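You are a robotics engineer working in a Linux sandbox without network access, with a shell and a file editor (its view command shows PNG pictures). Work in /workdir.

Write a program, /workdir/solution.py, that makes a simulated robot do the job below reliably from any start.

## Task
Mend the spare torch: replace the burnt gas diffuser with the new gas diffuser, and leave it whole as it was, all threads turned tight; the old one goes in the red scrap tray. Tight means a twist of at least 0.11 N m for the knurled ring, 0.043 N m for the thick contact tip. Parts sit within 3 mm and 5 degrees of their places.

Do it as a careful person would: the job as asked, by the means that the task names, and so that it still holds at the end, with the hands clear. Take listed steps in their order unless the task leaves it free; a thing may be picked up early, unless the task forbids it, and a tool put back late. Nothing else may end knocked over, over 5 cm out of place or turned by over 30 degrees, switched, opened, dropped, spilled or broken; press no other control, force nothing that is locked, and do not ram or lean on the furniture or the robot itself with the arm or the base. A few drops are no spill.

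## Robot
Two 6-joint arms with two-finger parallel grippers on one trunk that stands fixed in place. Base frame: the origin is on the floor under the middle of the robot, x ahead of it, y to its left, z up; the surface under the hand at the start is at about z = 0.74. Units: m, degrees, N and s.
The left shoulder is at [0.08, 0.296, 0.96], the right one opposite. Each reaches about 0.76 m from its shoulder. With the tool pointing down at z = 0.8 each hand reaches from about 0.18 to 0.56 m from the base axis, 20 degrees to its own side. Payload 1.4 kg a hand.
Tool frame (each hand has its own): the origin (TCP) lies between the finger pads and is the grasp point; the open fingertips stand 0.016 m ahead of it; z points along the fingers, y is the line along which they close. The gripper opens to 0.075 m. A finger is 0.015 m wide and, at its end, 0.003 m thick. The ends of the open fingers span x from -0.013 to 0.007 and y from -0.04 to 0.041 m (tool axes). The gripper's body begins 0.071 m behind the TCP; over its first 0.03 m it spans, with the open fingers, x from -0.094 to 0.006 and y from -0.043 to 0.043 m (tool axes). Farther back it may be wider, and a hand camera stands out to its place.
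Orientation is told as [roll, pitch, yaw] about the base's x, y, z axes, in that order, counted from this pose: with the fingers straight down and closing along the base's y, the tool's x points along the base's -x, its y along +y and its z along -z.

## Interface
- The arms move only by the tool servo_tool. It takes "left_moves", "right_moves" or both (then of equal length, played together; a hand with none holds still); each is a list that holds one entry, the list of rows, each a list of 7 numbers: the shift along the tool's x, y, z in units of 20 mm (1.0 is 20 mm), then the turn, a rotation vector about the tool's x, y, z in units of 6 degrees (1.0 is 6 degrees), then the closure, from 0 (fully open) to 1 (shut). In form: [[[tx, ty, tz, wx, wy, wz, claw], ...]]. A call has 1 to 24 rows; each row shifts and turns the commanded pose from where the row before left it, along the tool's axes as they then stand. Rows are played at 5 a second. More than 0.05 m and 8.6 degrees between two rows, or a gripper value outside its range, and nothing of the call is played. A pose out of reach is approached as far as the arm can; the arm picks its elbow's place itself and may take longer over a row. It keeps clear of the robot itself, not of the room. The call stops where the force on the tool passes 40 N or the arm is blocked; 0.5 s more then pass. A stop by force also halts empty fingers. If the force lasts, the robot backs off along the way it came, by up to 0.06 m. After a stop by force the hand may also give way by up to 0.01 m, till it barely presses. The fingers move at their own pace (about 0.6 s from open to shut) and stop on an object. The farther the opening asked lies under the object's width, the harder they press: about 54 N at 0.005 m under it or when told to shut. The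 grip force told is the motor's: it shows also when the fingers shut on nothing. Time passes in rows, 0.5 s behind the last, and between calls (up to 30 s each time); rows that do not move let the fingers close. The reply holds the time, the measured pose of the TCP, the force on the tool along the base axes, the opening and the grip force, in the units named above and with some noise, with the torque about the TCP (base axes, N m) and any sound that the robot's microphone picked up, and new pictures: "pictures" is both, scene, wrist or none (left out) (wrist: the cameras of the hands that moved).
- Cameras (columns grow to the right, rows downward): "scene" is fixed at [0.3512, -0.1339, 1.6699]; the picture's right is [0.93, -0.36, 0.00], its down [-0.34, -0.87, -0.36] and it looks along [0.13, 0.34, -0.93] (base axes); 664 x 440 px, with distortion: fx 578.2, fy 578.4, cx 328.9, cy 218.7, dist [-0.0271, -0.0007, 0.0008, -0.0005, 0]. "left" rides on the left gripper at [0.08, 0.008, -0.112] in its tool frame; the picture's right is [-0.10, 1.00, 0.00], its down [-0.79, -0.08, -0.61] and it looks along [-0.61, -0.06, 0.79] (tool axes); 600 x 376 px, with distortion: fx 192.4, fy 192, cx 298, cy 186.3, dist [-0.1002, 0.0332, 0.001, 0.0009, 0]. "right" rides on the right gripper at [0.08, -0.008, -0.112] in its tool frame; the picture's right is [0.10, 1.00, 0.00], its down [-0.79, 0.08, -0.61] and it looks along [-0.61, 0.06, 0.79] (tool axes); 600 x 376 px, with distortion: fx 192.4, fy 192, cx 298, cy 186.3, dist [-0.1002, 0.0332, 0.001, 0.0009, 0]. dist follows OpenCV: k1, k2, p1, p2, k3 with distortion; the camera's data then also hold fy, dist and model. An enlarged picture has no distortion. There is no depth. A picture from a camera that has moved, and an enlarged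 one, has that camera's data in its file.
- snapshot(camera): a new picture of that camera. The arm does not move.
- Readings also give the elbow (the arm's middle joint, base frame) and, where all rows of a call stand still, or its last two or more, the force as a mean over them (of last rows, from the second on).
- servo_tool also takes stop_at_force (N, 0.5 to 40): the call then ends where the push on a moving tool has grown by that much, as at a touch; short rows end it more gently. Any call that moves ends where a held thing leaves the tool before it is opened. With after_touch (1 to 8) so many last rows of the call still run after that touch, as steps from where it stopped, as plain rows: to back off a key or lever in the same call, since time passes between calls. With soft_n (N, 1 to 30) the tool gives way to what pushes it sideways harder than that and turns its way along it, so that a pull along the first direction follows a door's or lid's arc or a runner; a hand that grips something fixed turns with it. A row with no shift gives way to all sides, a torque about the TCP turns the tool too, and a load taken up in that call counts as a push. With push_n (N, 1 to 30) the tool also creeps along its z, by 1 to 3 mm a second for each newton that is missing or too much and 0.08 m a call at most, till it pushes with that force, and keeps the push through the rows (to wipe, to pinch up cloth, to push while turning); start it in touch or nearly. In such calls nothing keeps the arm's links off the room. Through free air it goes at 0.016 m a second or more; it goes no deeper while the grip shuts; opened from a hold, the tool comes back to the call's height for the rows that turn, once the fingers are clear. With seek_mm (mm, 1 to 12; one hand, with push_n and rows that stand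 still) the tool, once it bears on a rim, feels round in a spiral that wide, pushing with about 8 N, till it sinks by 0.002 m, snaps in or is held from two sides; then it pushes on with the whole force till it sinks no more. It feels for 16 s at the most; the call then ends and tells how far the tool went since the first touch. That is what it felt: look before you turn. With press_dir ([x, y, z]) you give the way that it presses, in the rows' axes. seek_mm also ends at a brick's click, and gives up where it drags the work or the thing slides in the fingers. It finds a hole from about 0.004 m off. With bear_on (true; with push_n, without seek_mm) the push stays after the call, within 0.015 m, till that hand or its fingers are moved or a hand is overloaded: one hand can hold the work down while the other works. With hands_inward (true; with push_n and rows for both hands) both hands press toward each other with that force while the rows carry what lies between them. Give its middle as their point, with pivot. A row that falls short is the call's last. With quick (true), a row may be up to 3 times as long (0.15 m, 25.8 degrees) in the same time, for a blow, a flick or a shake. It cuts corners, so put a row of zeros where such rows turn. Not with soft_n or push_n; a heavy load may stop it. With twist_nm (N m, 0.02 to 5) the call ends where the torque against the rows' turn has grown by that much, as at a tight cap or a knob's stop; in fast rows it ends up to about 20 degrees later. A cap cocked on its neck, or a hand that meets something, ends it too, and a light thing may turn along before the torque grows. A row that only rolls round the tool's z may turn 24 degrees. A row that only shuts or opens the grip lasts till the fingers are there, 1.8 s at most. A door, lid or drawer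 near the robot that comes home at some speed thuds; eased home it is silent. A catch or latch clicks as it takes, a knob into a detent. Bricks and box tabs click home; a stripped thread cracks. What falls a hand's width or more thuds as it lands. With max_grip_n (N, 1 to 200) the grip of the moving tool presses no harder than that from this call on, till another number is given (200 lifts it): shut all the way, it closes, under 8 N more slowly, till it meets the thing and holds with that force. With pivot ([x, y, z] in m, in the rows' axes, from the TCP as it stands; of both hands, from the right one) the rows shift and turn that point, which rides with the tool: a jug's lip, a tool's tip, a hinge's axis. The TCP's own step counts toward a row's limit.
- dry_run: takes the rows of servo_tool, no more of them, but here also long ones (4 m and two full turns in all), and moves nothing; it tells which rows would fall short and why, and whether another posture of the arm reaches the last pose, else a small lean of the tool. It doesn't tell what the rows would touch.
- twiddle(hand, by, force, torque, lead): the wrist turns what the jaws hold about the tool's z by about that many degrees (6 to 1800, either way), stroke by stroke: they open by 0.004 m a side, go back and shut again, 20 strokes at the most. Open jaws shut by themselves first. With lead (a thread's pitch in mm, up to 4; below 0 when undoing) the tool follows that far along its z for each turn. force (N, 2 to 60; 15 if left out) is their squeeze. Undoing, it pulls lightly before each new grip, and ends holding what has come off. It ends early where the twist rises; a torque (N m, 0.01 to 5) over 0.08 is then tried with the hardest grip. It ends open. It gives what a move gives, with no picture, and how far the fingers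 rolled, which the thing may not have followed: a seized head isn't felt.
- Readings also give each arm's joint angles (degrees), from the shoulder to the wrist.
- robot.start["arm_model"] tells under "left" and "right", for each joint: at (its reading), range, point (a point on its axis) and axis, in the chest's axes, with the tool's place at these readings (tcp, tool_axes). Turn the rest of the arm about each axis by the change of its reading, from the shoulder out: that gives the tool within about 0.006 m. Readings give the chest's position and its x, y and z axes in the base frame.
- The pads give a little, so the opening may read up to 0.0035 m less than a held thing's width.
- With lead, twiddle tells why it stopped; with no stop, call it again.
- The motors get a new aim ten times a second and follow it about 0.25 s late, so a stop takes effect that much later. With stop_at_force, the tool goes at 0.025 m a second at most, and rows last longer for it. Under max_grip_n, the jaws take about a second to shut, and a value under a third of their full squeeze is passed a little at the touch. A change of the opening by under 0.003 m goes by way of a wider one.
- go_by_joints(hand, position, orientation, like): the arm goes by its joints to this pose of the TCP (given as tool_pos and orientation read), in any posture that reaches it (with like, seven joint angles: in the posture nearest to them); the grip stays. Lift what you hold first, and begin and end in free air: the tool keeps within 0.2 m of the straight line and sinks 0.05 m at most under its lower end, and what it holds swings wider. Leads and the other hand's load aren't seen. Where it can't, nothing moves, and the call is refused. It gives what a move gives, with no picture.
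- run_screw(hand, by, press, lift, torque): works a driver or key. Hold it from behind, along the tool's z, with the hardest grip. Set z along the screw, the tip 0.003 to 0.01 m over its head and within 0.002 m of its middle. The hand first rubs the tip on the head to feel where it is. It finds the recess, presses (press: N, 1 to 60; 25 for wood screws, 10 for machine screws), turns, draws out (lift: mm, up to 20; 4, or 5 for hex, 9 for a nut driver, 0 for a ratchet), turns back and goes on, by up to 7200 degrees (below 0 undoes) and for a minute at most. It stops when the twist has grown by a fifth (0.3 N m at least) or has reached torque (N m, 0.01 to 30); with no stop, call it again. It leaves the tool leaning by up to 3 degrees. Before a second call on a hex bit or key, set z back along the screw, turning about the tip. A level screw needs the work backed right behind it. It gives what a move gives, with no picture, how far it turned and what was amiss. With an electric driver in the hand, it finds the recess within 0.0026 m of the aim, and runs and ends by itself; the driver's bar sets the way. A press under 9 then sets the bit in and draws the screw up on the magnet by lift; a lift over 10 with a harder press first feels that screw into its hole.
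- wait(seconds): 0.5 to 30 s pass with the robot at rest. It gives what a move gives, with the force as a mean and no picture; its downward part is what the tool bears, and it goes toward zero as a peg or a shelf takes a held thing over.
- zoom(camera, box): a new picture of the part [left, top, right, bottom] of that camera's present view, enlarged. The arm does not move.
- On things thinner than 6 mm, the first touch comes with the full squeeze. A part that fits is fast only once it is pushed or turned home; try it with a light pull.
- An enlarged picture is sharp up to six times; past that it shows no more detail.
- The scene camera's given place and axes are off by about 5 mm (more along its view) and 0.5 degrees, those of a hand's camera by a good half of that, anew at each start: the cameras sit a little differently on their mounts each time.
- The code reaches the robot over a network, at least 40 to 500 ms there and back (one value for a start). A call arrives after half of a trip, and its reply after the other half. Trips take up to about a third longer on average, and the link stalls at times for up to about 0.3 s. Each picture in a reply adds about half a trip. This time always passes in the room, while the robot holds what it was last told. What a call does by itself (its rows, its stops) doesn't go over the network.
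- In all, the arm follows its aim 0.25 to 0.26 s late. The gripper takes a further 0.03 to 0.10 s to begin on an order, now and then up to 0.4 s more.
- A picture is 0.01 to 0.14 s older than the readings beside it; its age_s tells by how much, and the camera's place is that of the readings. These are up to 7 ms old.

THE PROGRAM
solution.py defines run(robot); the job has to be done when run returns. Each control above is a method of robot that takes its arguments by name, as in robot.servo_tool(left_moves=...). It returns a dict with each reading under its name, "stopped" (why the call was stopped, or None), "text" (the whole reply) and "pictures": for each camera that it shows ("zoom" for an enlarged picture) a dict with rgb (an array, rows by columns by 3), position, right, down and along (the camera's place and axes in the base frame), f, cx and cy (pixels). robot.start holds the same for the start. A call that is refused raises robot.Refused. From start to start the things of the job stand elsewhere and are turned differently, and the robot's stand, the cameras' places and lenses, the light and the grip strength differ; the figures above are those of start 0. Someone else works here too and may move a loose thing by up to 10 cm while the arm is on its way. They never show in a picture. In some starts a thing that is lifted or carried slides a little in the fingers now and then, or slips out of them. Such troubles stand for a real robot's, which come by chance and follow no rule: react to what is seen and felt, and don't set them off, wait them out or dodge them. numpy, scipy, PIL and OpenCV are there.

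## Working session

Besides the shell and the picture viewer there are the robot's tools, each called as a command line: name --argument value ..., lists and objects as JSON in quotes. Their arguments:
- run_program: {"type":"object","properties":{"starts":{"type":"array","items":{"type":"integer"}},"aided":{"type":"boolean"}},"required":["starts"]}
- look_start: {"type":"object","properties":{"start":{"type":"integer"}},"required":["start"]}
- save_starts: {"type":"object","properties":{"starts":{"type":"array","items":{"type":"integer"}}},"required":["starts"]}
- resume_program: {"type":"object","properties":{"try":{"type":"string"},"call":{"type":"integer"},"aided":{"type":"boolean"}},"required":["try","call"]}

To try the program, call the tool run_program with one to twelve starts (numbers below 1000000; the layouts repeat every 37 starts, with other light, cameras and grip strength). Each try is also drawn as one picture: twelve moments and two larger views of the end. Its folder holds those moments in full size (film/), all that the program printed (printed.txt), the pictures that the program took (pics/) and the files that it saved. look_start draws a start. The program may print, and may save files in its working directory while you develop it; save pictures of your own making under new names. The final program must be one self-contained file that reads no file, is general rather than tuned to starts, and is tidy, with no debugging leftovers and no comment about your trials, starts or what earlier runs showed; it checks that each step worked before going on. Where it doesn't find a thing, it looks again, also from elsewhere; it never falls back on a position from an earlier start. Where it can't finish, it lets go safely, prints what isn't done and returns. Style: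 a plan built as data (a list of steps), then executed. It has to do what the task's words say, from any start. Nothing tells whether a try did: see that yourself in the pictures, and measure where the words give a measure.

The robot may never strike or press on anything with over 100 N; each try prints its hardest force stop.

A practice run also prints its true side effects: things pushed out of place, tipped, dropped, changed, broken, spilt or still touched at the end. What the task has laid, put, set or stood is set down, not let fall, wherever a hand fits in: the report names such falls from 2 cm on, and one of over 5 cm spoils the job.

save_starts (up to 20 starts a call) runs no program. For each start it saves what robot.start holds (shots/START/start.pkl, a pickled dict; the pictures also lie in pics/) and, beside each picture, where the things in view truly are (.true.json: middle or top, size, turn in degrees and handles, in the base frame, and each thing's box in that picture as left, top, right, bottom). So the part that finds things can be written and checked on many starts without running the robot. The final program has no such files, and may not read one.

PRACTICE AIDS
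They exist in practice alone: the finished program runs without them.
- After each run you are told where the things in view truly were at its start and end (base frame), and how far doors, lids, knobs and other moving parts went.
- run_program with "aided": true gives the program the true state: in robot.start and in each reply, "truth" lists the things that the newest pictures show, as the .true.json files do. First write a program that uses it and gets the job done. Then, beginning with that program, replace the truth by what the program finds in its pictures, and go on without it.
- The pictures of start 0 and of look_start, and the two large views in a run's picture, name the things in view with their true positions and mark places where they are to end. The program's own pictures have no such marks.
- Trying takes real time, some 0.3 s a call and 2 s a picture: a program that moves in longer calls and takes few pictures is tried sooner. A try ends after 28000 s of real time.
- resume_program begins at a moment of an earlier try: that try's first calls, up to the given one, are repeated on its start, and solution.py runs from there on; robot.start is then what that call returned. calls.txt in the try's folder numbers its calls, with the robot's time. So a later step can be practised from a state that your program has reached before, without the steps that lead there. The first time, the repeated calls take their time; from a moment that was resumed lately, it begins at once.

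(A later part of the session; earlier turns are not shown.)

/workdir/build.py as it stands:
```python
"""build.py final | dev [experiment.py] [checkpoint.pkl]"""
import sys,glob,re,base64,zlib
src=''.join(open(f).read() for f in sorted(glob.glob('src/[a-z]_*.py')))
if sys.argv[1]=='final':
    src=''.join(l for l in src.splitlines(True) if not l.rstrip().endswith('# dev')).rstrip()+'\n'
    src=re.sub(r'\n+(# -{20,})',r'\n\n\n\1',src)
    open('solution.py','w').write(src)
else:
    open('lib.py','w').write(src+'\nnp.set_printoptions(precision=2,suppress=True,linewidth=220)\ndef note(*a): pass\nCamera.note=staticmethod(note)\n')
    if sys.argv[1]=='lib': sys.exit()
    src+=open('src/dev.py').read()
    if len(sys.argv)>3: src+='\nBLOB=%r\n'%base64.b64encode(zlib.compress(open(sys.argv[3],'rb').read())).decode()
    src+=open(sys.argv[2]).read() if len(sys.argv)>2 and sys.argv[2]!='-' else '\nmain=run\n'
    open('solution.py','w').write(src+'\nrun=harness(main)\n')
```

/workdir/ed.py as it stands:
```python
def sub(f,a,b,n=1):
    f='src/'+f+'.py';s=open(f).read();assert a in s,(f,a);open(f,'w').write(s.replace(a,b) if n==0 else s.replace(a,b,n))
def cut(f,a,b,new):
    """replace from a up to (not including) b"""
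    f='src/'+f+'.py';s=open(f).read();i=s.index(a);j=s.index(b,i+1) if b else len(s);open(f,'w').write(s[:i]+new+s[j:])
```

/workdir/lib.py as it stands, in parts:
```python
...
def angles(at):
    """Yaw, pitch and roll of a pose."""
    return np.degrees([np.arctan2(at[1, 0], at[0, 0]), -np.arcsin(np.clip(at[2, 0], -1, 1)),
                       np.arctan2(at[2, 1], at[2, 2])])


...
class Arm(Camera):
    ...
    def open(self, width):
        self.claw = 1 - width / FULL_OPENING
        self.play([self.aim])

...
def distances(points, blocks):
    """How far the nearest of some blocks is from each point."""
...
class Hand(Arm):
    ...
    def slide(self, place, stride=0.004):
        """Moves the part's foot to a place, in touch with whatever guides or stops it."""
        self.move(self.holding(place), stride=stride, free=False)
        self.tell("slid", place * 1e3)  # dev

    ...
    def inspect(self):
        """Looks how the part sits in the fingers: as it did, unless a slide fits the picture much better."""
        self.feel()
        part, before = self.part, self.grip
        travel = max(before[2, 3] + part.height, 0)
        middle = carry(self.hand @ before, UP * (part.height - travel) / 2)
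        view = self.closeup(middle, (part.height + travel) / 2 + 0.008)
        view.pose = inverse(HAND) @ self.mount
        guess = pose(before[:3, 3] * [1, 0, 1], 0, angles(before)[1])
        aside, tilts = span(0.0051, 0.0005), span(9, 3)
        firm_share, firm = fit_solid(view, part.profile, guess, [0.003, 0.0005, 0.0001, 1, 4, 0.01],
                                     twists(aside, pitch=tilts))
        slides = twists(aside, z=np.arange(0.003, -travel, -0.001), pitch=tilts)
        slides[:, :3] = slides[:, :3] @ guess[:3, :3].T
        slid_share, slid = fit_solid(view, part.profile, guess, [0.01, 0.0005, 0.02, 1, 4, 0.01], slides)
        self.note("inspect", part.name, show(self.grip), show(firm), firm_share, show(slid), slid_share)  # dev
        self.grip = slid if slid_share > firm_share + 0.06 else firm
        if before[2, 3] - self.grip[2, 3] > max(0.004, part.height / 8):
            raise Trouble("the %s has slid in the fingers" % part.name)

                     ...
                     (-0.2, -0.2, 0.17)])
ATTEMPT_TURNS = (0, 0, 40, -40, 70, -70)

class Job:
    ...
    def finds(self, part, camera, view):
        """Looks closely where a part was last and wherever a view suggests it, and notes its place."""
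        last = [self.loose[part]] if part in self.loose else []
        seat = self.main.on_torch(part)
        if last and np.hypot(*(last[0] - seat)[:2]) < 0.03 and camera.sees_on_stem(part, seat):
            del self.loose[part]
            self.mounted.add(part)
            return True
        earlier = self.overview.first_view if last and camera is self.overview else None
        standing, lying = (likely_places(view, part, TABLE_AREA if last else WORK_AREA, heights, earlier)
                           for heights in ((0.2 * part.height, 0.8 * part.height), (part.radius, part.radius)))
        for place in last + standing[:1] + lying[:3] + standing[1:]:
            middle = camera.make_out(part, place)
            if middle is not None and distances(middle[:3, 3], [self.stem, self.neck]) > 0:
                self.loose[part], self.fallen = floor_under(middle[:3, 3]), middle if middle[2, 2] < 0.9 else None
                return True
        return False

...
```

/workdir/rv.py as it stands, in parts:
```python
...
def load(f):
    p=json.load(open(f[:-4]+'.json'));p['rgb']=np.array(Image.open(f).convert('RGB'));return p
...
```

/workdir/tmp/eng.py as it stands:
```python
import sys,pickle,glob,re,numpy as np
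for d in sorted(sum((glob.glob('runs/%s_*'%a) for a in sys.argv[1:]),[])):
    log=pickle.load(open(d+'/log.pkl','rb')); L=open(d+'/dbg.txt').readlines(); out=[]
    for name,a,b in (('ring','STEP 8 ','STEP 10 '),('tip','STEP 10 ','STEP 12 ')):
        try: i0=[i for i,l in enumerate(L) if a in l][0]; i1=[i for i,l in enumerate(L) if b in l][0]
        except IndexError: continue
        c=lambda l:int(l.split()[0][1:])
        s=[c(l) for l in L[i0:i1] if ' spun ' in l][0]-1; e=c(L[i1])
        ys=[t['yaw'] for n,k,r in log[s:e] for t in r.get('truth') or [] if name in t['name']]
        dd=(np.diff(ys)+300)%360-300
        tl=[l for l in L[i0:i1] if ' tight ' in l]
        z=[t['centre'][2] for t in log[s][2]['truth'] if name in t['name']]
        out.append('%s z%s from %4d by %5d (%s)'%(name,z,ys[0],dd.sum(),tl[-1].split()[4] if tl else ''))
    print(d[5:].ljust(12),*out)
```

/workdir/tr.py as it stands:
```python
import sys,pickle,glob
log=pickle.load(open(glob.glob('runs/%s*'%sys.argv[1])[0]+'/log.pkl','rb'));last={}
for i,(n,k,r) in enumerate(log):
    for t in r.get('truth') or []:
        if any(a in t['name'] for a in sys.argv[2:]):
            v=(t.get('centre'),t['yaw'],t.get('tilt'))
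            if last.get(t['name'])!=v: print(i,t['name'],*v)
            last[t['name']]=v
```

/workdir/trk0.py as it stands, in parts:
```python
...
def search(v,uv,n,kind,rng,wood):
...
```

```bash
cd /workdir && python3 - <<'E'
from ed import *
sub('e_hand','''as it did, unless a slide fits the picture much better."""''','''as it did, unless a slide fits the picture much better.

        A part that points at the camera shows no slide."""''')
sub('e_hand','if slid_share > firm_share + 0.06 else firm','if slid_share > firm_share + 0.06 and angles(before)[1] > -30 else firm')
sub('f_job','''            if middle is not None and distances(middle[:3, 3], [self.stem, self.neck]) > 0:
''','''            if middle is not None and distances(middle[:3, 3], [self.stem, self.neck]) > part.radius * middle[2, 2]:
''')
sub('f_job','ATTEMPT_TURNS = (0, 0, 40, -40, 70, -70)','ATTEMPT_TURNS = (0, 0, 40, -40, 70, -70, 20, -20)')
E
grep -n "#731\|#730\|#729" runs/032_start76/dbg.txt | cut -c1-460; cat e17.py
```

```text
549:#729 p185 1330s regripped [23.7 0.2 -11. -0.3 -60. -0.4] [-197. 266. -6.4 -58.3 -30. -0.2] foot [-183.07 243.96 -4. ] [0.2 0.4 -0.2] 0 11 25.4
550:#731 p185 1335s TROUBLE lace), self.cruise) ~~~~~~~~~~~^^^^^^^^^^^^^^^^^^^^^^^^^^^^^^^^^^ File "solution.py", line 1115, in travel self.move(self.raised(goal, height), self.eased(goal)) ~~~~~~~~~^^^^^^^^^^^^^^^^^^^^^^^^^^^^^^^^^^^^^^^^^^^^^ File "solution.py", line 871, in move raise Trouble("a place is out of the %s arm's reach" % self.name) <run_path>.Trouble: a place is out of the left arm's reach

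def topple(job, part, rng):
    """dev: lay a part on its side somewhere, as a drop would"""
    hand = job.fetch(part, job.before([job.main]), [job.main])
    place = job.before([hand]) + [0, .03, 0]
    hand.turn = rng.uniform(-60, 60)
    job.go(hand, place + UP * .026)
    hand.move(hand.hand @ pose([0, 0, 0], 0, 25 if part is TIP else 55))
    hand.release()
    job.loose[part] = place
    job.stand_clear()

def main(robot):
    job = Job(robot)
    rng = np.random.default_rng(int(abs(robot.start['left_tool_pos'][0]) * 1e4))
    for number, step in enumerate(PLAN[:6]):
        note("STEP", number, step.words)
        if not job.does(step): return
        if number in (0, 3, 5):
            try:
                topple(job, step.part, rng)
                checkpoint("t%d" % number, (job, number))
                job.recover(step.part)
                print(step.part.name, 'stands')
            except Trouble as t:
                note("TROUBLE", traceback.format_exc()[-400:]); print(step.part.name, t)
                job.let_go(); job.stand_clear()
```

```bash
cd /workdir && python3 build.py dev
```

```text
(no output)
```

run_program --starts '[76,113,150,118,111,112,115,120,121,125,126,130]' --aided true

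```text
start 76: the program ran to its end; ended at 1530 s after 849 calls; force stops 0; side effects: none; picture: runs/033_start76/film.png
truly, at the start (base frame, m): new gas diffuser middle [0.566, -0.071, 0.761], turned -139.0 degrees; thick contact tip middle [0.502, 0.05, 0.852], turned -90.0 degrees; copper nozzle middle [0.502, 0.05, 0.831], turned -90.0 degrees; scrap top [0.51, -0.185, 0.754], turned -90.0 degrees; spare torch neck middle [0.555, 0.05, 0.795], turned -90.0 degrees; red scrap tray middle [0.51, -0.185, 0.762], turned -90.0 degrees; torch parts board middle [0.57, 0.05, 0.751], turned -90.0 degrees
truly, at the end (base frame, m): thick contact tip middle [0.501, 0.051, 0.852], turned -178.0 degrees; copper nozzle middle [0.501, 0.05, 0.831], turned -90.0 degrees; burnt gas diffuser middle [0.512, -0.184, 0.765], turned -142.0 degrees; scrap top [0.51, -0.185, 0.754], turned -90.0 degrees
The torch is mended.

start 113: the program ran to its end; ended at 1132 s after 677 calls; force stops 0; side effects: none; picture: runs/033_start113/film.png
truly, at the start (base frame, m): new gas diffuser middle [0.566, -0.071, 0.761], turned -139.0 degrees; thick contact tip middle [0.502, 0.05, 0.852], turned -90.0 degrees; copper nozzle middle [0.502, 0.05, 0.831], turned -90.0 degrees; scrap top [0.51, -0.185, 0.754], turned -90.0 degrees; red scrap tray middle [0.51, -0.185, 0.762], turned -90.0 degrees; spare torch neck middle [0.555, 0.05, 0.795], turned -90.0 degrees; torch parts board middle [0.57, 0.05, 0.751], turned -90.0 degrees
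truly, at the end (base frame, m): thick contact tip middle [0.501, 0.05, 0.852], turned -177.0 degrees; copper nozzle middle [0.501, 0.05, 0.831], turned -90.0 degrees; burnt gas diffuser middle [0.505, -0.185, 0.765], turned -138.0 degrees; scrap top [0.509, -0.185, 0.754], turned -90.0 degrees
The torch is mended.

start 150: the program ran to its end; ended at 1426 s after 822 calls; force stops 0; side effects: none; picture: runs/033_start150/film.png
truly, at the start (base frame, m): new gas diffuser middle [0.566, -0.071, 0.761], turned -139.0 degrees; thick contact tip middle [0.502, 0.05, 0.852], turned -90.0 degrees; copper nozzle middle [0.502, 0.05, 0.831], turned -90.0 degrees; scrap top [0.51, -0.185, 0.754], turned -90.0 degrees; red scrap tray middle [0.51, -0.185, 0.762], turned -90.0 degrees; spare torch neck middle [0.555, 0.05, 0.795], turned -90.0 degrees; torch parts board middle [0.57, 0.05, 0.751], turned -90.0 degrees
truly, at the end (base frame, m): new gas diffuser middle [0.501, 0.05, 0.814], turned -144.0 degrees; copper nozzle middle [0.502, 0.05, 0.831], turned -89.0 degrees; burnt gas diffuser middle [0.51, -0.185, 0.765], turned -171.0 degrees; scrap top [0.51, -0.185, 0.754], turned -90.0 degrees
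Could not put the burnt diffuser in the scrap tray yet: the burnt diffuser is not where it was.
The torch is mended.

start 118: the program ran to its end; ended at 1151 s after 715 calls; force stops 0; side effects: none; picture: runs/033_start118/film.png
truly, at the start (base frame, m): new gas diffuser middle [0.397, -0.077, 0.751], turned 138.0 degrees; thick contact tip middle [0.502, 0.05, 0.852], turned -90.0 degrees; copper nozzle middle [0.502, 0.05, 0.831], turned -90.0 degrees; scrap top [0.553, -0.138, 0.754], turned 99.0 degrees; spare torch neck middle [0.555, 0.05, 0.795], turned -90.0 degrees; torch parts board middle [0.57, 0.05, 0.751], turned -90.0 degrees; red scrap tray middle [0.553, -0.138, 0.762], turned 99.0 degrees
truly, at the end (base frame, m): new gas diffuser middle [0.501, 0.05, 0.814], turned 156.0 degrees; thick contact tip middle [0.501, 0.05, 0.852], turned 2.0 degrees; copper nozzle middle [0.5, 0.051, 0.831], turned -91.0 degrees; burnt gas diffuser middle [0.55, -0.137, 0.765], turned -134.0 degrees; scrap top [0.552, -0.138, 0.754], turned 99.0 degrees
The torch is mended.

start 111: the program ran to its end; ended at 952 s after 619 calls; force stops 0; side effects: none; picture: runs/033_start111/film.png
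truly, at the start (base frame, m): new gas diffuser middle [0.417, 0.049, 0.761], turned 120.0 degrees; thick contact tip middle [0.452, 0.2, 0.852], turned -90.0 degrees; copper nozzle middle [0.452, 0.2, 0.831], turned -90.0 degrees; scrap top [0.52, 0.057, 0.754], turned 3.0 degrees; spare torch neck middle [0.505, 0.2, 0.795], turned -90.0 degrees; red scrap tray middle [0.52, 0.057, 0.762], turned 3.0 degrees; torch parts board middle [0.52, 0.2, 0.751], turned -90.0 degrees
truly, at the end (base frame, m): new gas diffuser middle [0.452, 0.2, 0.814], turned -171.0 degrees; thick contact tip middle [0.452, 0.2, 0.852], turned -33.0 degrees; copper nozzle middle [0.452, 0.2, 0.831], turned -87.0 degrees; burnt gas diffuser middle [0.52, 0.051, 0.765], turned -104.0 degrees; scrap top [0.52, 0.057, 0.754], turned 3.0 degrees
Could not pull the nozzle off yet: the nozzle has slid in the fingers.
The torch is mended.

start 112: the program ran to its end; ended at 1103 s after 702 calls; force stops 0; side effects: none; picture: runs/033_start112/film.png
truly, at the start (base frame, m): new gas diffuser middle [0.379, 0.052, 0.751], turned 153.0 degrees; thick contact tip middle [0.452, 0.1, 0.852], turned -90.0 degrees; copper nozzle middle [0.452, 0.1, 0.831], turned -90.0 degrees; scrap top [0.46, -0.135, 0.754], turned -90.0 degrees; red scrap tray middle [0.46, -0.135, 0.762], turned -90.0 degrees; spare torch neck middle [0.505, 0.1, 0.795], turned -90.0 degrees; torch parts board middle [0.52, 0.1, 0.751], turned -90.0 degrees
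truly, at the end (base frame, m): new gas diffuser middle [0.452, 0.1, 0.814], turned 125.0 degrees; thick contact tip middle [0.451, 0.1, 0.852], turned -34.0 degrees; copper nozzle middle [0.452, 0.101, 0.832], turned -102.0 degrees; burnt gas diffuser middle [0.459, -0.139, 0.765], turned -111.0 degrees; scrap top [0.46, -0.135, 0.754], turned -90.0 degrees
Could not press the nozzle on yet: a move ended early (stopped in row 16 (left hand): the held thing left the tool; the commanded pose is now the measured one).
The torch is mended.

start 115: the program ran to its end; ended at 1174 s after 639 calls; force stops 0; side effects: none; picture: runs/033_start115/film.png
truly, at the start (base frame, m): new gas diffuser middle [0.49, -0.057, 0.761], turned -125.0 degrees; thick contact tip middle [0.502, 0.15, 0.852], turned -90.0 degrees; copper nozzle middle [0.502, 0.15, 0.831], turned -90.0 degrees; scrap top [0.391, 0.004, 0.749], turned 23.0 degrees; red scrap tray middle [0.39, 0.004, 0.758], turned 23.0 degrees; spare torch neck middle [0.555, 0.15, 0.795], turned -90.0 degrees; torch parts board middle [0.57, 0.15, 0.751], turned -90.0 degrees
truly, at the end (base frame, m): new gas diffuser middle [0.502, 0.15, 0.814], turned -110.0 degrees; thick contact tip middle [0.502, 0.15, 0.852], turned -32.0 degrees; copper nozzle middle [0.501, 0.15, 0.831], turned -89.0 degrees; burnt gas diffuser middle [0.389, 0.008, 0.76], turned -101.0 degrees; scrap top [0.389, 0.004, 0.749], turned 23.0 degrees
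The torch is mended.

start 120: the program ran to its end; ended at 887 s after 604 calls; force stops 0; side effects: none; picture: runs/033_start120/film.png
truly, at the start (base frame, m): new gas diffuser middle [0.443, 0.05, 0.761], turned 141.0 degrees; thick contact tip middle [0.452, 0.15, 0.852], turned -90.0 degrees; copper nozzle middle [0.452, 0.15, 0.831], turned -90.0 degrees; scrap top [0.401, -0.06, 0.754], turned -153.0 degrees; red scrap tray middle [0.401, -0.06, 0.762], turned -153.0 degrees; spare torch neck middle [0.505, 0.15, 0.795], turned -90.0 degrees; torch parts board middle [0.52, 0.15, 0.751], turned -90.0 degrees
truly, at the end (base frame, m): new gas diffuser middle [0.452, 0.149, 0.814], turned 73.0 degrees; thick contact tip middle [0.452, 0.15, 0.852], turned -30.0 degrees; copper nozzle middle [0.451, 0.15, 0.831], turned -93.0 degrees; burnt gas diffuser middle [0.4, -0.063, 0.765], turned -116.0 degrees; scrap top [0.401, -0.06, 0.754], turned -153.0 degrees
The torch is mended.

start 121: the program ran to its end; ended at 1194 s after 629 calls; force stops 0; side effects: none; picture: runs/033_start121/film.png
truly, at the start (base frame, m): new gas diffuser middle [0.403, 0.046, 0.751], turned -19.0 degrees; thick contact tip middle [0.502, 0.15, 0.852], turned -90.0 degrees; copper nozzle middle [0.502, 0.15, 0.831], turned -90.0 degrees; scrap top [0.51, -0.085, 0.754], turned -90.0 degrees; spare torch neck middle [0.555, 0.15, 0.795], turned -90.0 degrees; red scrap tray middle [0.51, -0.085, 0.762], turned -90.0 degrees; torch parts board middle [0.57, 0.15, 0.751], turned -90.0 degrees
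truly, at the end (base frame, m): new gas diffuser middle [0.502, 0.15, 0.814], turned -1.0 degrees; thick contact tip middle [0.501, 0.15, 0.852], turned -31.0 degrees; copper nozzle middle [0.5, 0.151, 0.832], turned -90.0 degrees; burnt gas diffuser middle [0.511, -0.09, 0.765], turned -110.0 degrees; scrap top [0.51, -0.085, 0.754], turned -90.0 degrees
The torch is mended.

start 125: the program ran to its end; ended at 1041 s after 603 calls; force stops 0; side effects: none; picture: runs/033_start125/film.png
truly, at the start (base frame, m): new gas diffuser middle [0.376, 0.049, 0.751], turned 22.0 degrees; thick contact tip middle [0.452, 0.1, 0.852], turned -90.0 degrees; copper nozzle middle [0.452, 0.1, 0.831], turned -90.0 degrees; scrap top [0.386, -0.062, 0.752], turned 133.0 degrees; red scrap tray middle [0.385, -0.062, 0.761], turned 133.0 degrees; spare torch neck middle [0.505, 0.1, 0.795], turned -90.0 degrees; torch parts board middle [0.52, 0.1, 0.751], turned -90.0 degrees
truly, at the end (base frame, m): new gas diffuser middle [0.452, 0.1, 0.814], turned -7.0 degrees; thick contact tip middle [0.451, 0.1, 0.852], turned -26.0 degrees; copper nozzle middle [0.452, 0.099, 0.831], turned -92.0 degrees; burnt gas diffuser middle [0.384, -0.061, 0.763], turned -112.0 degrees; scrap top [0.384, -0.062, 0.752], turned 133.0 degrees
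The torch is mended.

start 126: the program ran to its end; ended at 913 s after 620 calls; force stops 0; side effects: none; picture: runs/033_start126/film.png
truly, at the start (base frame, m): new gas diffuser middle [0.418, 0.226, 0.751], turned -128.0 degrees; thick contact tip middle [0.502, 0.2, 0.852], turned -90.0 degrees; copper nozzle middle [0.502, 0.2, 0.831], turned -90.0 degrees; scrap top [0.51, -0.035, 0.754], turned -90.0 degrees; red scrap tray middle [0.51, -0.035, 0.762], turned -90.0 degrees; spare torch neck middle [0.555, 0.2, 0.795], turned -90.0 degrees; torch parts board middle [0.57, 0.2, 0.751], turned -90.0 degrees
truly, at the end (base frame, m): new gas diffuser middle [0.502, 0.199, 0.814], turned -129.0 degrees; thick contact tip middle [0.502, 0.2, 0.852], turned -30.0 degrees; copper nozzle middle [0.501, 0.2, 0.831], turned -90.0 degrees; burnt gas diffuser middle [0.512, -0.037, 0.765], turned -113.0 degrees; scrap top [0.51, -0.035, 0.754], turned -90.0 degrees
The torch is mended.

start 130: the program ran to its end; ended at 990 s after 666 calls; force stops 0; side effects: none; picture: runs/033_start130/film.png
truly, at the start (base frame, m): new gas diffuser middle [0.344, -0.063, 0.751], turned 140.0 degrees; thick contact tip middle [0.452, 0.1, 0.852], turned -90.0 degrees; copper nozzle middle [0.452, 0.1, 0.831], turned -90.0 degrees; scrap top [0.46, -0.135, 0.754], turned -90.0 degrees; red scrap tray middle [0.46, -0.135, 0.762], turned -90.0 degrees; spare torch neck middle [0.505, 0.1, 0.795], turned -90.0 degrees; torch parts board middle [0.52, 0.1, 0.751], turned -90.0 degrees
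truly, at the end (base frame, m): new gas diffuser middle [0.451, 0.1, 0.814], turned 164.0 degrees; thick contact tip middle [0.451, 0.1, 0.852], turned -29.0 degrees; copper nozzle middle [0.451, 0.1, 0.831], turned -91.0 degrees; burnt gas diffuser middle [0.461, -0.139, 0.765], turned -111.0 degrees; scrap top [0.46, -0.135, 0.754], turned -90.0 degrees
Could not slide the new diffuser on yet: the new diffuser does not sit on its seat.
The torch is mended.
```

```bash
cd /workdir && python3 tmp/eng.py 033; python3 - <<'E'
import pickle,glob,re,numpy as np
for d in sorted(glob.glob('/workdir/runs/033_*')):
    n=int(d.split('start')[1])%37
    if n not in (2,7): continue
    log=pickle.load(open(d+'/log.pkl','rb'))
    st=[(int(l.split()[0][1:]),int(re.search(r'STEP (\d+)',l).group(1))) for l in open(d+'/dbg.txt') if ' STEP ' in l]
    out=[]
    for (a,s),(b,_) in zip(st,st[1:]):
        if s in (2,4,9,11):
            e=[r['left_joint angles'][3] for _,_,r in log[a+12:b-3] if 'left_joint angles' in r]
            if e: out.append((s,b-a,round(min(e)),round(np.median(e))))
        else: out.append(b-a)
    print(d[-13:],out)
E
awk '/STEP 7 /{f=1} /STEP 8 /{f=0} f' runs/033_start130/dbg.txt | grep -v "settle\|locate" | sed 's/TROUBLE.*Trouble:/TROUBLE/' | cut -c1-170 | head -22; python3 tr.py 033_start150 "contact tip" | tail -3
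```

```text
033_start111 ring z[0.834] from  -70 by -1096 (-0.0611) tip z[0.856] from  -31 by -1442 (-0.0111)
033_start112 ring z[0.834] from  -73 by -1095 (-0.0444) tip z[0.856] from  -32 by -1442 (-0.0222)
033_start113 ring z[0.834] from  -52 by -1093 (-0.0333) tip z[0.856] from -175 by -1442 (0.106)
033_start115 ring z[0.834] from  -67 by -1098 (-0.0556) tip z[0.856] from  -30 by -1442 (-0.0111)
033_start118 ring z[0.834] from  -73 by -1095 (-0.0278) tip z[0.856] from    4 by -1442 (0.0722)
033_start120 ring z[0.834] from  -73 by -1093 (-0.0444) tip z[0.856] from  -28 by -1442 (-0.0278)
033_start121 ring z[0.834] from  -68 by -1095 (-0.0444) tip z[0.856] from  -28 by -1443 (-0.0389)
033_start125 ring z[0.834] from  -72 by -1093 (-0.0167) tip z[0.856] from  -26 by -1440 (0.0111)
033_start126 ring z[0.834] from  -65 by -1095 (-0.0389) tip z[0.856] from  -29 by -1441 (-0.0278)
033_start130 ring z[0.834] from  -76 by -1098 (-0.0333) tip z[0.856] from  -29 by -1440 (0.0111)
033_start150 ring z[0.834] from  -55 by -1092 (-0.0333) tip z[0.856] from -180 by -1440 (0.1)
033_start76  ring z[0.834] from  -58 by -1092 (-0.0333) tip z[0.856] from  180 by -1438 (0.2)
/033_start113 [8, 48, (2, 65, 43, 44), 17, (4, 63, 41, 42), 13, 74, 42, 33, (9, 91, 37, 38), 40, (11, 117, 40, 43), 62, 4]
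/033_start118 [8, 43, (2, 83, 40, 41), 19, (4, 56, 39, 40), 12, 83, 37, 45, (9, 94, 40, 40), 41, (11, 131, 39, 42), 59, 4]
/033_start150 [8, 51, (2, 75, 41, 43), 23, (4, 68, 42, 44), 12, 96, 62, 74, (9, 118, 33, 38), 42, (11, 125, 39, 42), 64, 4]
s/033_start76 [8, 40, (2, 75, 41, 43), 20, (4, 71, 42, 44), 13, 79, 44, 46, (9, 97, 40, 40), 42, (11, 119, 45, 47), 191, 4]
#249 p74 408s STEP 7 slide the new diffuser on
#249 p74 408s fetch left new diffuser 12 [0. -0. 0.]
#256 p76 418s spot left new diffuser [-108.46 -163.58 -10. ] [-108.09 -162.79 -10. -0.01 0. ] 0.649
#262 p78 428s approached 1.15 [-108.09 -162.79 -10. ] [-108.4 -162.5 -3.4 -52.9 1.1 -0. ] foot [-108.5 -162.36 -9.4 ] [-0.4 -0. -0.5] 0.01 38.4 0
#265 p79 431s grasped [-108.6 -163.5 -3. -53. 1. -0. ] foot [-108.09 -162.79 -10. ] [-0.6 0.9 -0.1] -0.06 19.6 17.7
#266 p79 434s slid [-108.46 -163.58 8. ] [-107. -163.8 12. -52.9 1. -0. ] foot [-106.5 -163.04 5.08] [0.1 -0.3 -2.2] 0.01 19.6 17.6
#268 p81 434s inspect new diffuser [-0.1 0.9 -7. -0. -1. 0. ] [-0.2 0.1 -7. -0. 0.7 0. ] 0.714 [-0. 0.1 -7.2 0. 0.7 -0. ] 0.712
#273 p83 442s inspect new diffuser [-0.2 0.1 -7. -0. 0.7 0. ] [-0.2 0.1 -7. -0. 0.8 -0. ] 0.69 [-0.1 0. -7.2 0. 0.9 0. ] 0.679
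#274 p83 444s slid [-0.67 1. 97. ] [0.3 1.5 103.2 -27.8 -0.8 0.2] foot [0.18 1.64 96.22] [0.6 -0.3 1.2] -0.03 19.6 18.1
#278 p85 449s approached 1.15 [0.27 0.52 95. ] [0.4 0.4 100.5 -27.9 -0.7 -0.3] foot [0.32 0.51 93.49] [-2.4 1.5 0.1] -0.01 19.6 21.3
#279 p85 452s heaved -9.49 -6.81 [-0.6 1.5 93.7 -27.8 0. -0.3] foot [-0.76 1.65 86.68] [-1.4 1. 0.4] 0.06 19.5 21.5
#281 p86 455s slid [-0.5 1.26 55. ] [0.3 1. 65. -27.9 -0.8 -0.1] foot [0.17 1.06 58.03] [0.3 0.4 1.7] -0.04 19.5 21.7
#282 p86 456s slid [-0.5 1.26 52.52] [0.3 0.5 61.2 -27.9 -1.1 -0.1] foot [0.22 0.6 54.22] [0.4 -0.2 1.2] -0.03 19.5 22
#283 p86 458s slid [-0.5 1.26 47. ] [0.9 1.9 60.3 -27.8 -1.1 -0.2] foot [0.79 1.97 53.26] [0.1 -0.2 6.4] 0.01 19.5 22.1
#288 p88 462s spot left new diffuser [-0.55 1.32 53. ] [-1.11 2.51 56.55 0.03 0. ] 0.616
#288 p88 462s TROUBLE the new diffuser does not sit on its seat
#292 p89 468s plate [4.5 -0.3 0. ] [0.42 0.16 -0.21]
#292 p89 468s tray [5. -233. 56. 46. 28. 90.] True
#292 p89 468s fetch left new diffuser 12 [0. -0. 0.]
#298 p91 477s on_stem left new diffuser [-0.03 1.15 54.16] 0.67 0.728
#305 p93 490s approached 1.15 [-0.52 0.95 53. ] [-1.6 1.7 59. -28.1 -0.3 -0.2] foot [-1.56 1.69 52.96] [-2. 1.2 0.9] 0.04 38.4 0.1
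#308 p94 493s grasped [-1.5 1.6 59. -28.1 -0.3 -0.1] foot [-0.52 0.95 53. ] [-0.2 0.1 -0. ] -0.01 19.5 21.5
748 thick contact tip [0.501, 0.051, 0.852] -176.0 0
749 thick contact tip [0.501, 0.051, 0.852] -180.0 0
750 thick contact tip [0.501, 0.051, 0.852] 180.0 0
```

View /workdir/runs/033_start150/film.png

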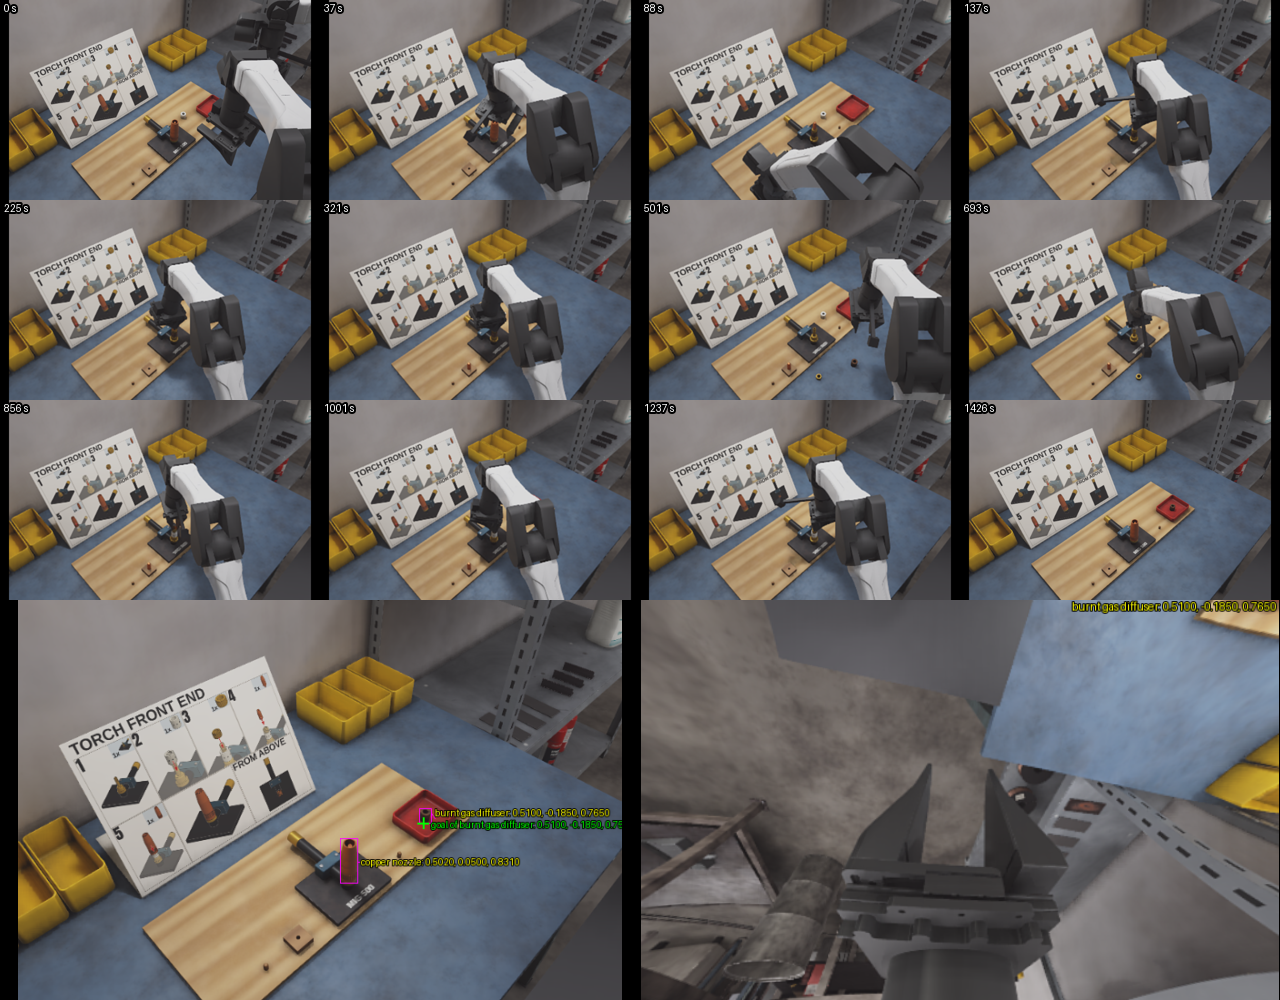

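```bash
cd /workdir && awk '/STEP 12 /{f=1} /STEP 13 /{f=0} f' runs/033_start76/dbg.txt | grep -v "settle\|locate" | cut -c1-170 | head -42; awk '/STEP 12 /{f=1} /STEP 13 /{f=0} f' runs/033_start76/dbg.txt | grep "settle" | sed -n 8,30p | cut -c1-150
```

```text
#654 p155 1135s STEP 12 press the nozzle on
#654 p155 1135s fetch left nozzle 10.7 [0. 8. 0.]
#661 p157 1147s spot left nozzle [-116.29 260. -10.01] [-116.15 259.85 -10.02 -0. 0.01] 0.818
#665 p159 1153s approached 1.15 [-116.15 259.85 -10.02] [-116.3 259.8 19.9 0.1 -7.5 -0.1] foot [-116.53 259.7 -10.14] [-0.9 -0.2 0.7] -0.02 45.4 0.1
#668 p160 1157s grasped [-116.3 259.7 19.9 0.1 -7.5 -0.2] foot [-116.15 259.85 -10.02] [0.6 0.2 -0.2] 0 28.4 32.5
#669 p160 1160s slid [-116.29 260. 7.99] [-118.9 259.8 38.8 0.1 -7.3 -0.1] foot [-118.89 259.9 8.88] [0. 0.2 -3.6] -0.01 28.4 32.5
#671 p162 1160s inspect nozzle [-3.8 0.2 -29.6 0. 7.5 0.2] [-3.8 0. -29.7 0. 7.7 0.2] 0.838 [-3.5 0. -30.4 0. 8.4 0.2] 0.84
#676 p164 1170s inspect nozzle [-3.8 0. -29.7 0. 7.7 0.2] [-3.8 -0. -29.7 0. 7.7 0.1] 0.846 [-3.5 -0.1 -30.3 0. 8.3 0.1] 0.84
#677 p164 1174s slid [-1.25 0.76 127. ] [-3. 2.2 153. -30.5 -7. -0.2] foot [-3.26 2.2 123.02] [5.2 -2.9 -0.2] 0.01 28.4 32.5
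#678 p165 1174s approached 1 [-0.83 0.52 125. ] [-2.8 1.9 153.1 -30.5 -7.1 -0.3] foot [-3.04 1.85 123.12] [5.2 -2.9 -0.2] 0.01 28.4 32.5
#679 p165 1176s heaved -9.12 -10.7 [-3.8 2.5 142.4 -30.5 -5.8 -0.3] foot [-4.56 2.78 112.43] [-1.6 0.7 -1.2] -0.02 28.4 32.7
#681 p166 1179s slid [-1.23 0.9 93. ] [-0.8 1.4 117.6 -30.5 -7.4 -0.2] foot [-0.84 1.22 87.7 ] [5.4 -3.1 -0.8] 0 28.4 32.4
#685 p168 1185s approached 1.15 [-0.57 0.52 91. ] [-0.7 1.1 120. -30.5 -7.6 -0.4] foot [-0.7 0.77 90.09] [-1. 0.5 -0.5] -0.02 28.4 32.5
#686 p168 1188s heaved -10.1 -10.9 [-3.7 2.1 109.1 -30.6 -6.2 -0.5] foot [-4.37 2.12 79.16] [-2.1 1. -0.8] 0 28.4 32.3
#730 p175 1284s heaved -18.9 -0.539 [4.2 0.1 116.3 -30.3 -8.1 0.4] foot [4.63 0.05 86.41] [-3.4 2.5 8. ] 0.01 28.4 32
#731 p175 1290s wiggled [4.5 0.1 116.3 -30.2 -8. 0.3] foot [4.9 0.06 86.36] [-3.7 2.2 8. ] 0 28.4 32.5
#733 p176 1292s slid [-1.29 1.22 81. ] [3.6 -1.3 117.3 -30.9 -9.1 -0.2] foot [4.33 -1.95 87.42] [5.1 -2.5 1. ] 0.02 28.4 32.3
#734 p177 1292s inspect nozzle [-3.8 -0. -29.7 0. 7.7 0.1] [-4.8 -0.2 -29.7 -0. 9.3 -0.1] 0.818 [-4.6 -0.3 -30. -0. 9.6 -0.1] 0.815
#772 p183 1377s heaved -9.79 -2.93 [-1.5 2.8 105. -30.9 -8.8 0.5] foot [-1.59 2.83 74.86] [-4. 1.9 6.1] 0 28.4 32.9
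#773 p183 1382s wiggled [-1.3 2.6 105. -30.9 -8.6 0.4] foot [-1.51 2.66 74.94] [-3.6 1.8 5.1] 0.04 28.4 32.2
#775 p184 1384s slid [-1.29 1.22 81. ] [-2.7 2.2 105.7 -30.7 -8.8 0.2] foot [-2.9 2.18 75.65] [5.5 -2.7 -1.2] 0 28.4 32.3
#776 p185 1384s inspect nozzle [-4.8 -0.2 -29.7 -0. 9.3 -0.1] [-5.7 -0. -29.7 0. 11.4 0.2] 0.795 [-5.8 -0. -29.6 0. 11.3 0.2] 0.795
#798 p189 1432s approached 1.7 [-1.56 1.39 78.76] [-2.7 2.4 107.2 -29.6 -10.7 -0.3] foot [-2.87 2.31 76.98] [-0.2 -0.2 0.1] -0.02 28.4 32.8
#799 p189 1435s heaved -8.98 -2.72 [-3.1 2.7 104.5 -29.6 -10.3 -0.3] foot [-3.46 2.78 74.27] [-5. 2.4 3.9] -0.02 28.4 32.7
#800 p189 1440s wiggled [-3. 2.5 104.5 -29.7 -10.2 -0.3] foot [-3.4 2.58 74.24] [-4.8 2.8 4.6] -0.02 28.4 32.8
#802 p190 1443s slid [-1.29 1.22 81. ] [-3.4 2.8 105.3 -30.9 -10.7 -0.2] foot [-3.52 2.75 75.02] [4.7 -2.4 -1.2] 0.08 28.4 32.3
#803 p191 1443s inspect nozzle [-5.7 -0. -29.7 0. 11.4 0.2] [-5.6 -0. -29.7 0. 11.2 0.1] 0.826 [-5.6 -0. -29.6 0. 11.1 0.1] 0.832
#818 p194 1475s approached 1.4 [0.47 0.19 79.23] [-1.2 1.8 107.5 -30.5 -11.1 -0.6] foot [-1.17 1.32 77.27] [-1.3 0.7 -0.8] -0.04 28.4 32.3
#819 p194 1478s heaved -9.27 -12.5 [-1.7 2.2 95. -30.5 -10.1 -0.6] foot [-2.13 2.05 64.82] [-0.4 0.5 -0.4] -0.01 28.4 33
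#821 p195 1480s slid [-1.39 1.58 59. ] [0.1 1.2 85. -30.7 -11.1 0.5] foot [0.44 1.23 54.76] [4.5 -2.6 -1.1] -0.02 28.4 32.9
#834 p198 1505s approached 1.4 [-0.49 1.06 57. ] [0.3 2.2 87.3 -30.2 -10.7 -0.5] foot [0.21 1.98 57.11] [-1.5 -0.9 -1.4] -0.03 28.4 32.8
#835 p198 1508s heaved -11.1 -8.7 [-0.7 2.6 78.6 -30.1 -9.9 -0.8] foot [-1.33 2.41 48.42] [-3.9 1.6 1.1] 0.01 28.4 32.7
#837 p199 1511s slid [-1.46 1.52 34. ] [-1.9 1.6 77.3 -30.4 -11.1 0.1] foot [-1.67 1.5 47.06] [3. -1.2 2.4] 0.01 28.4 33
#838 p199 1513s slid [-1.46 1.52 27. ] [-0.7 1.2 71.6 -30.9 -11.3 0. ] foot [-0.45 1.04 41.33] [-1.2 0.6 10.2] 0.07 28.4 32.4
#839 p199 1516s slid [-1.46 1.52 20. ] [0. 0.7 71. -30.8 -11.5 0. ] foot [0.38 0.46 40.81] [-2.3 1.1 11. ] 0.02 28.4 32.7
#840 p199 1518s !! servo_tool None ['heard: snap']
#840 p199 1518s slid [-1.46 1.52 13. ] [0.2 0.8 67. -30.8 -11.8 0. ] foot [0.72 0.51 36.77] [-2.4 1. 12.4] -0.02 28.4 32.6
#845 p201 1523s spot left nozzle [-1.38 1.56 38. ] [-1.24 2. 39.01 -0. 0.01] 0.601
#845 p201 1523s CHECKPOINT s13 call 846
#693 p170 1200s settle [3.02 -2.22 0.54 -0.25 -0.94 -0.06] [0. 0. 0. -0.77 -0.1 0. ] [-0.01 -0.01 -0.03 0.36 0.12 0.05]
#694 p170 1203s settle [1.09 -1.24 0.3 -0.09 -0.64 -0.07] [0. 0. -0.34 0. -0.14 0. ] [0.1 -0.07 0.57 0.26 0.26 -0.02]
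#696 p171 1206s settle [3.21 -2.12 0.57 -0.31 -0.89 -0.07] [0. -0.1 0. -0.76 0. 0. ] [-0.07 0.49 -0.2 0.21 -0.05 -0.01]
#697 p171 1208s settle [0.05 -0.86 1.57 -0.15 -0.66 -0.08] [0.2 0. -0.71 0.49 0.27 0. ] [-0.22 0.01 -0.2 -0.07 -0.23 0.04]
#698 p171 1211s settle [-1.47 -0.28 -0.48 -0.01 -0.34 -0.1 ] [0. 0. 0.26 0. -0.26 0. ] [0.04 -0.09 0.46 0.32 0.05 -0.04]
#699 p171 1213s settle [2.56 -1.37 0.87 -0.2 -0.91 -0.05] [0. -0.21 0. -0.64 0. 0. ] [0.07 0.67 -0.2 0.26 0.07 0.04]
#700 p171 1216s settle [0.75 -0. 2.04 -0.18 -0.79 -0.05] [0. -0.56 0. -0.1 0. -0.45] [-0.04 -0.08 0.04 -0.46 0.01 0.31]
#701 p171 1218s settle [-1.56 0.82 -0.38 0.13 -0.15 -0.02] [0. 0. 0. 0.42 0. 0. ] [-0.05 0.02 -0.03 -0.4 0.02 0.01]
#703 p172 1221s settle [-1.62 0.51 -0.38 0.12 -0.17 -0.03] [0. 0. 0. 0.39 -0.1 0. ] [-0.04 0.05 -0.09 0.52 -0.03 -0.02]
#704 p172 1224s settle [1.36 -1.06 -0.16 -0.07 -0.63 -0.03] [0. 0.35 -0.56 0. 0. 0. ] [-0.01 -0.05 -0.55 0.22 0.02 -0.01]
#705 p172 1226s settle [-1. 0.13 -1.24 0.08 -0.31 -0.03] [0.22 0.2 0.27 0. 0.39 0. ] [-0.38 -0.36 -1.06 0.71 -0.24 0.04]
#706 p172 1229s settle [-1.5 -1.25 -3.01 0.08 -0.16 -0.1 ] [0. 0.92 0. 0. -0.63 0. ] [0.05 -0.81 -0.17 0.04 0.66 0. ]
#707 p172 1232s settle [-1.59 -0.83 -2.83 0.07 -0.14 -0.08] [0.24 0.88 0. 0.2 0. 0. ] [-0.3 -0.9 0.06 -0.52 0.04 -0.01]
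#708 p172 1234s settle [-2.57 -0.79 -2.74 0.12 -0. -0.1 ] [0.32 0.87 0. 0.48 0. 0. ] [-0.34 -0.56 -0.57 -0.02 -0.12 -0.07]
#710 p173 1237s settle [-2.63 -0.9 -2.75 0.1 -0.1 -0.11] [0.33 0. 1.66 -0.79 0. 0. ] [-0.34 -0.24 -1.15 0.61 0.24 0.06]
#711 p173 1240s settle [-2.24 -1.7 -2.55 -0. -0.08 -0.15] [0.43 0.84 0. 0.27 0. 0. ] [-0.29 -0.87 -0.06 -0.27 0.2 -0.04]
#712 p173 1242s settle [-2.13 -1.28 -2.6 -0.07 0.01 -0.11] [0. 0.89 0. 0.32 -0.89 0. ] [0.09 -0.81 -0.1 -0.3 0.83 -0.02]
#713 p173 1245s settle [-1.91 -0.6 -2.45 -0.04 -0. -0.07] [0.27 0.87 0. 0.38 0. 0. ] [-0.25 -0.67 -0.4 -0.08 0.29 0.02]
#714 p173 1248s settle [-2.12 -1.05 -2.36 -0.16 0.01 -0.09] [0.37 0.87 0. 0.38 0. 0. ] [-0.31 -0.88 0.01 -0.38 0.06 -0.02]
#715 p173 1250s settle [-1.91 -0.86 -2.27 -0.18 0.02 -0.07] [0.33 0.88 0. 0.37 0. 0. ] [-0.28 -0.79 -0.13 -0.28 0.11 -0.03]
#717 p174 1253s settle [-2.16 -0.93 -2.36 -0.22 0.04 -0.09] [0. 0. 1.66 -0.84 -0.85 0. ] [0.05 -0.32 -1.04 0.38 0.79 0.03]
#718 p174 1256s settle [-1.83 -0.55 -2.26 -0.15 0.09 -0.07] [0.27 0.87 0. 0.4 0. 0. ] [-0.28 -0.86 -0.02 -0.43 0.18 -0. ]
#719 p174 1258s settle [-2.06 -0.82 -2.18 -0.2 0.13 -0.09] [0.36 0.87 0. 0.45 0. 0. ] [-0.18 -0.83 -0.08 -0.37 0.32 -0.01]
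```

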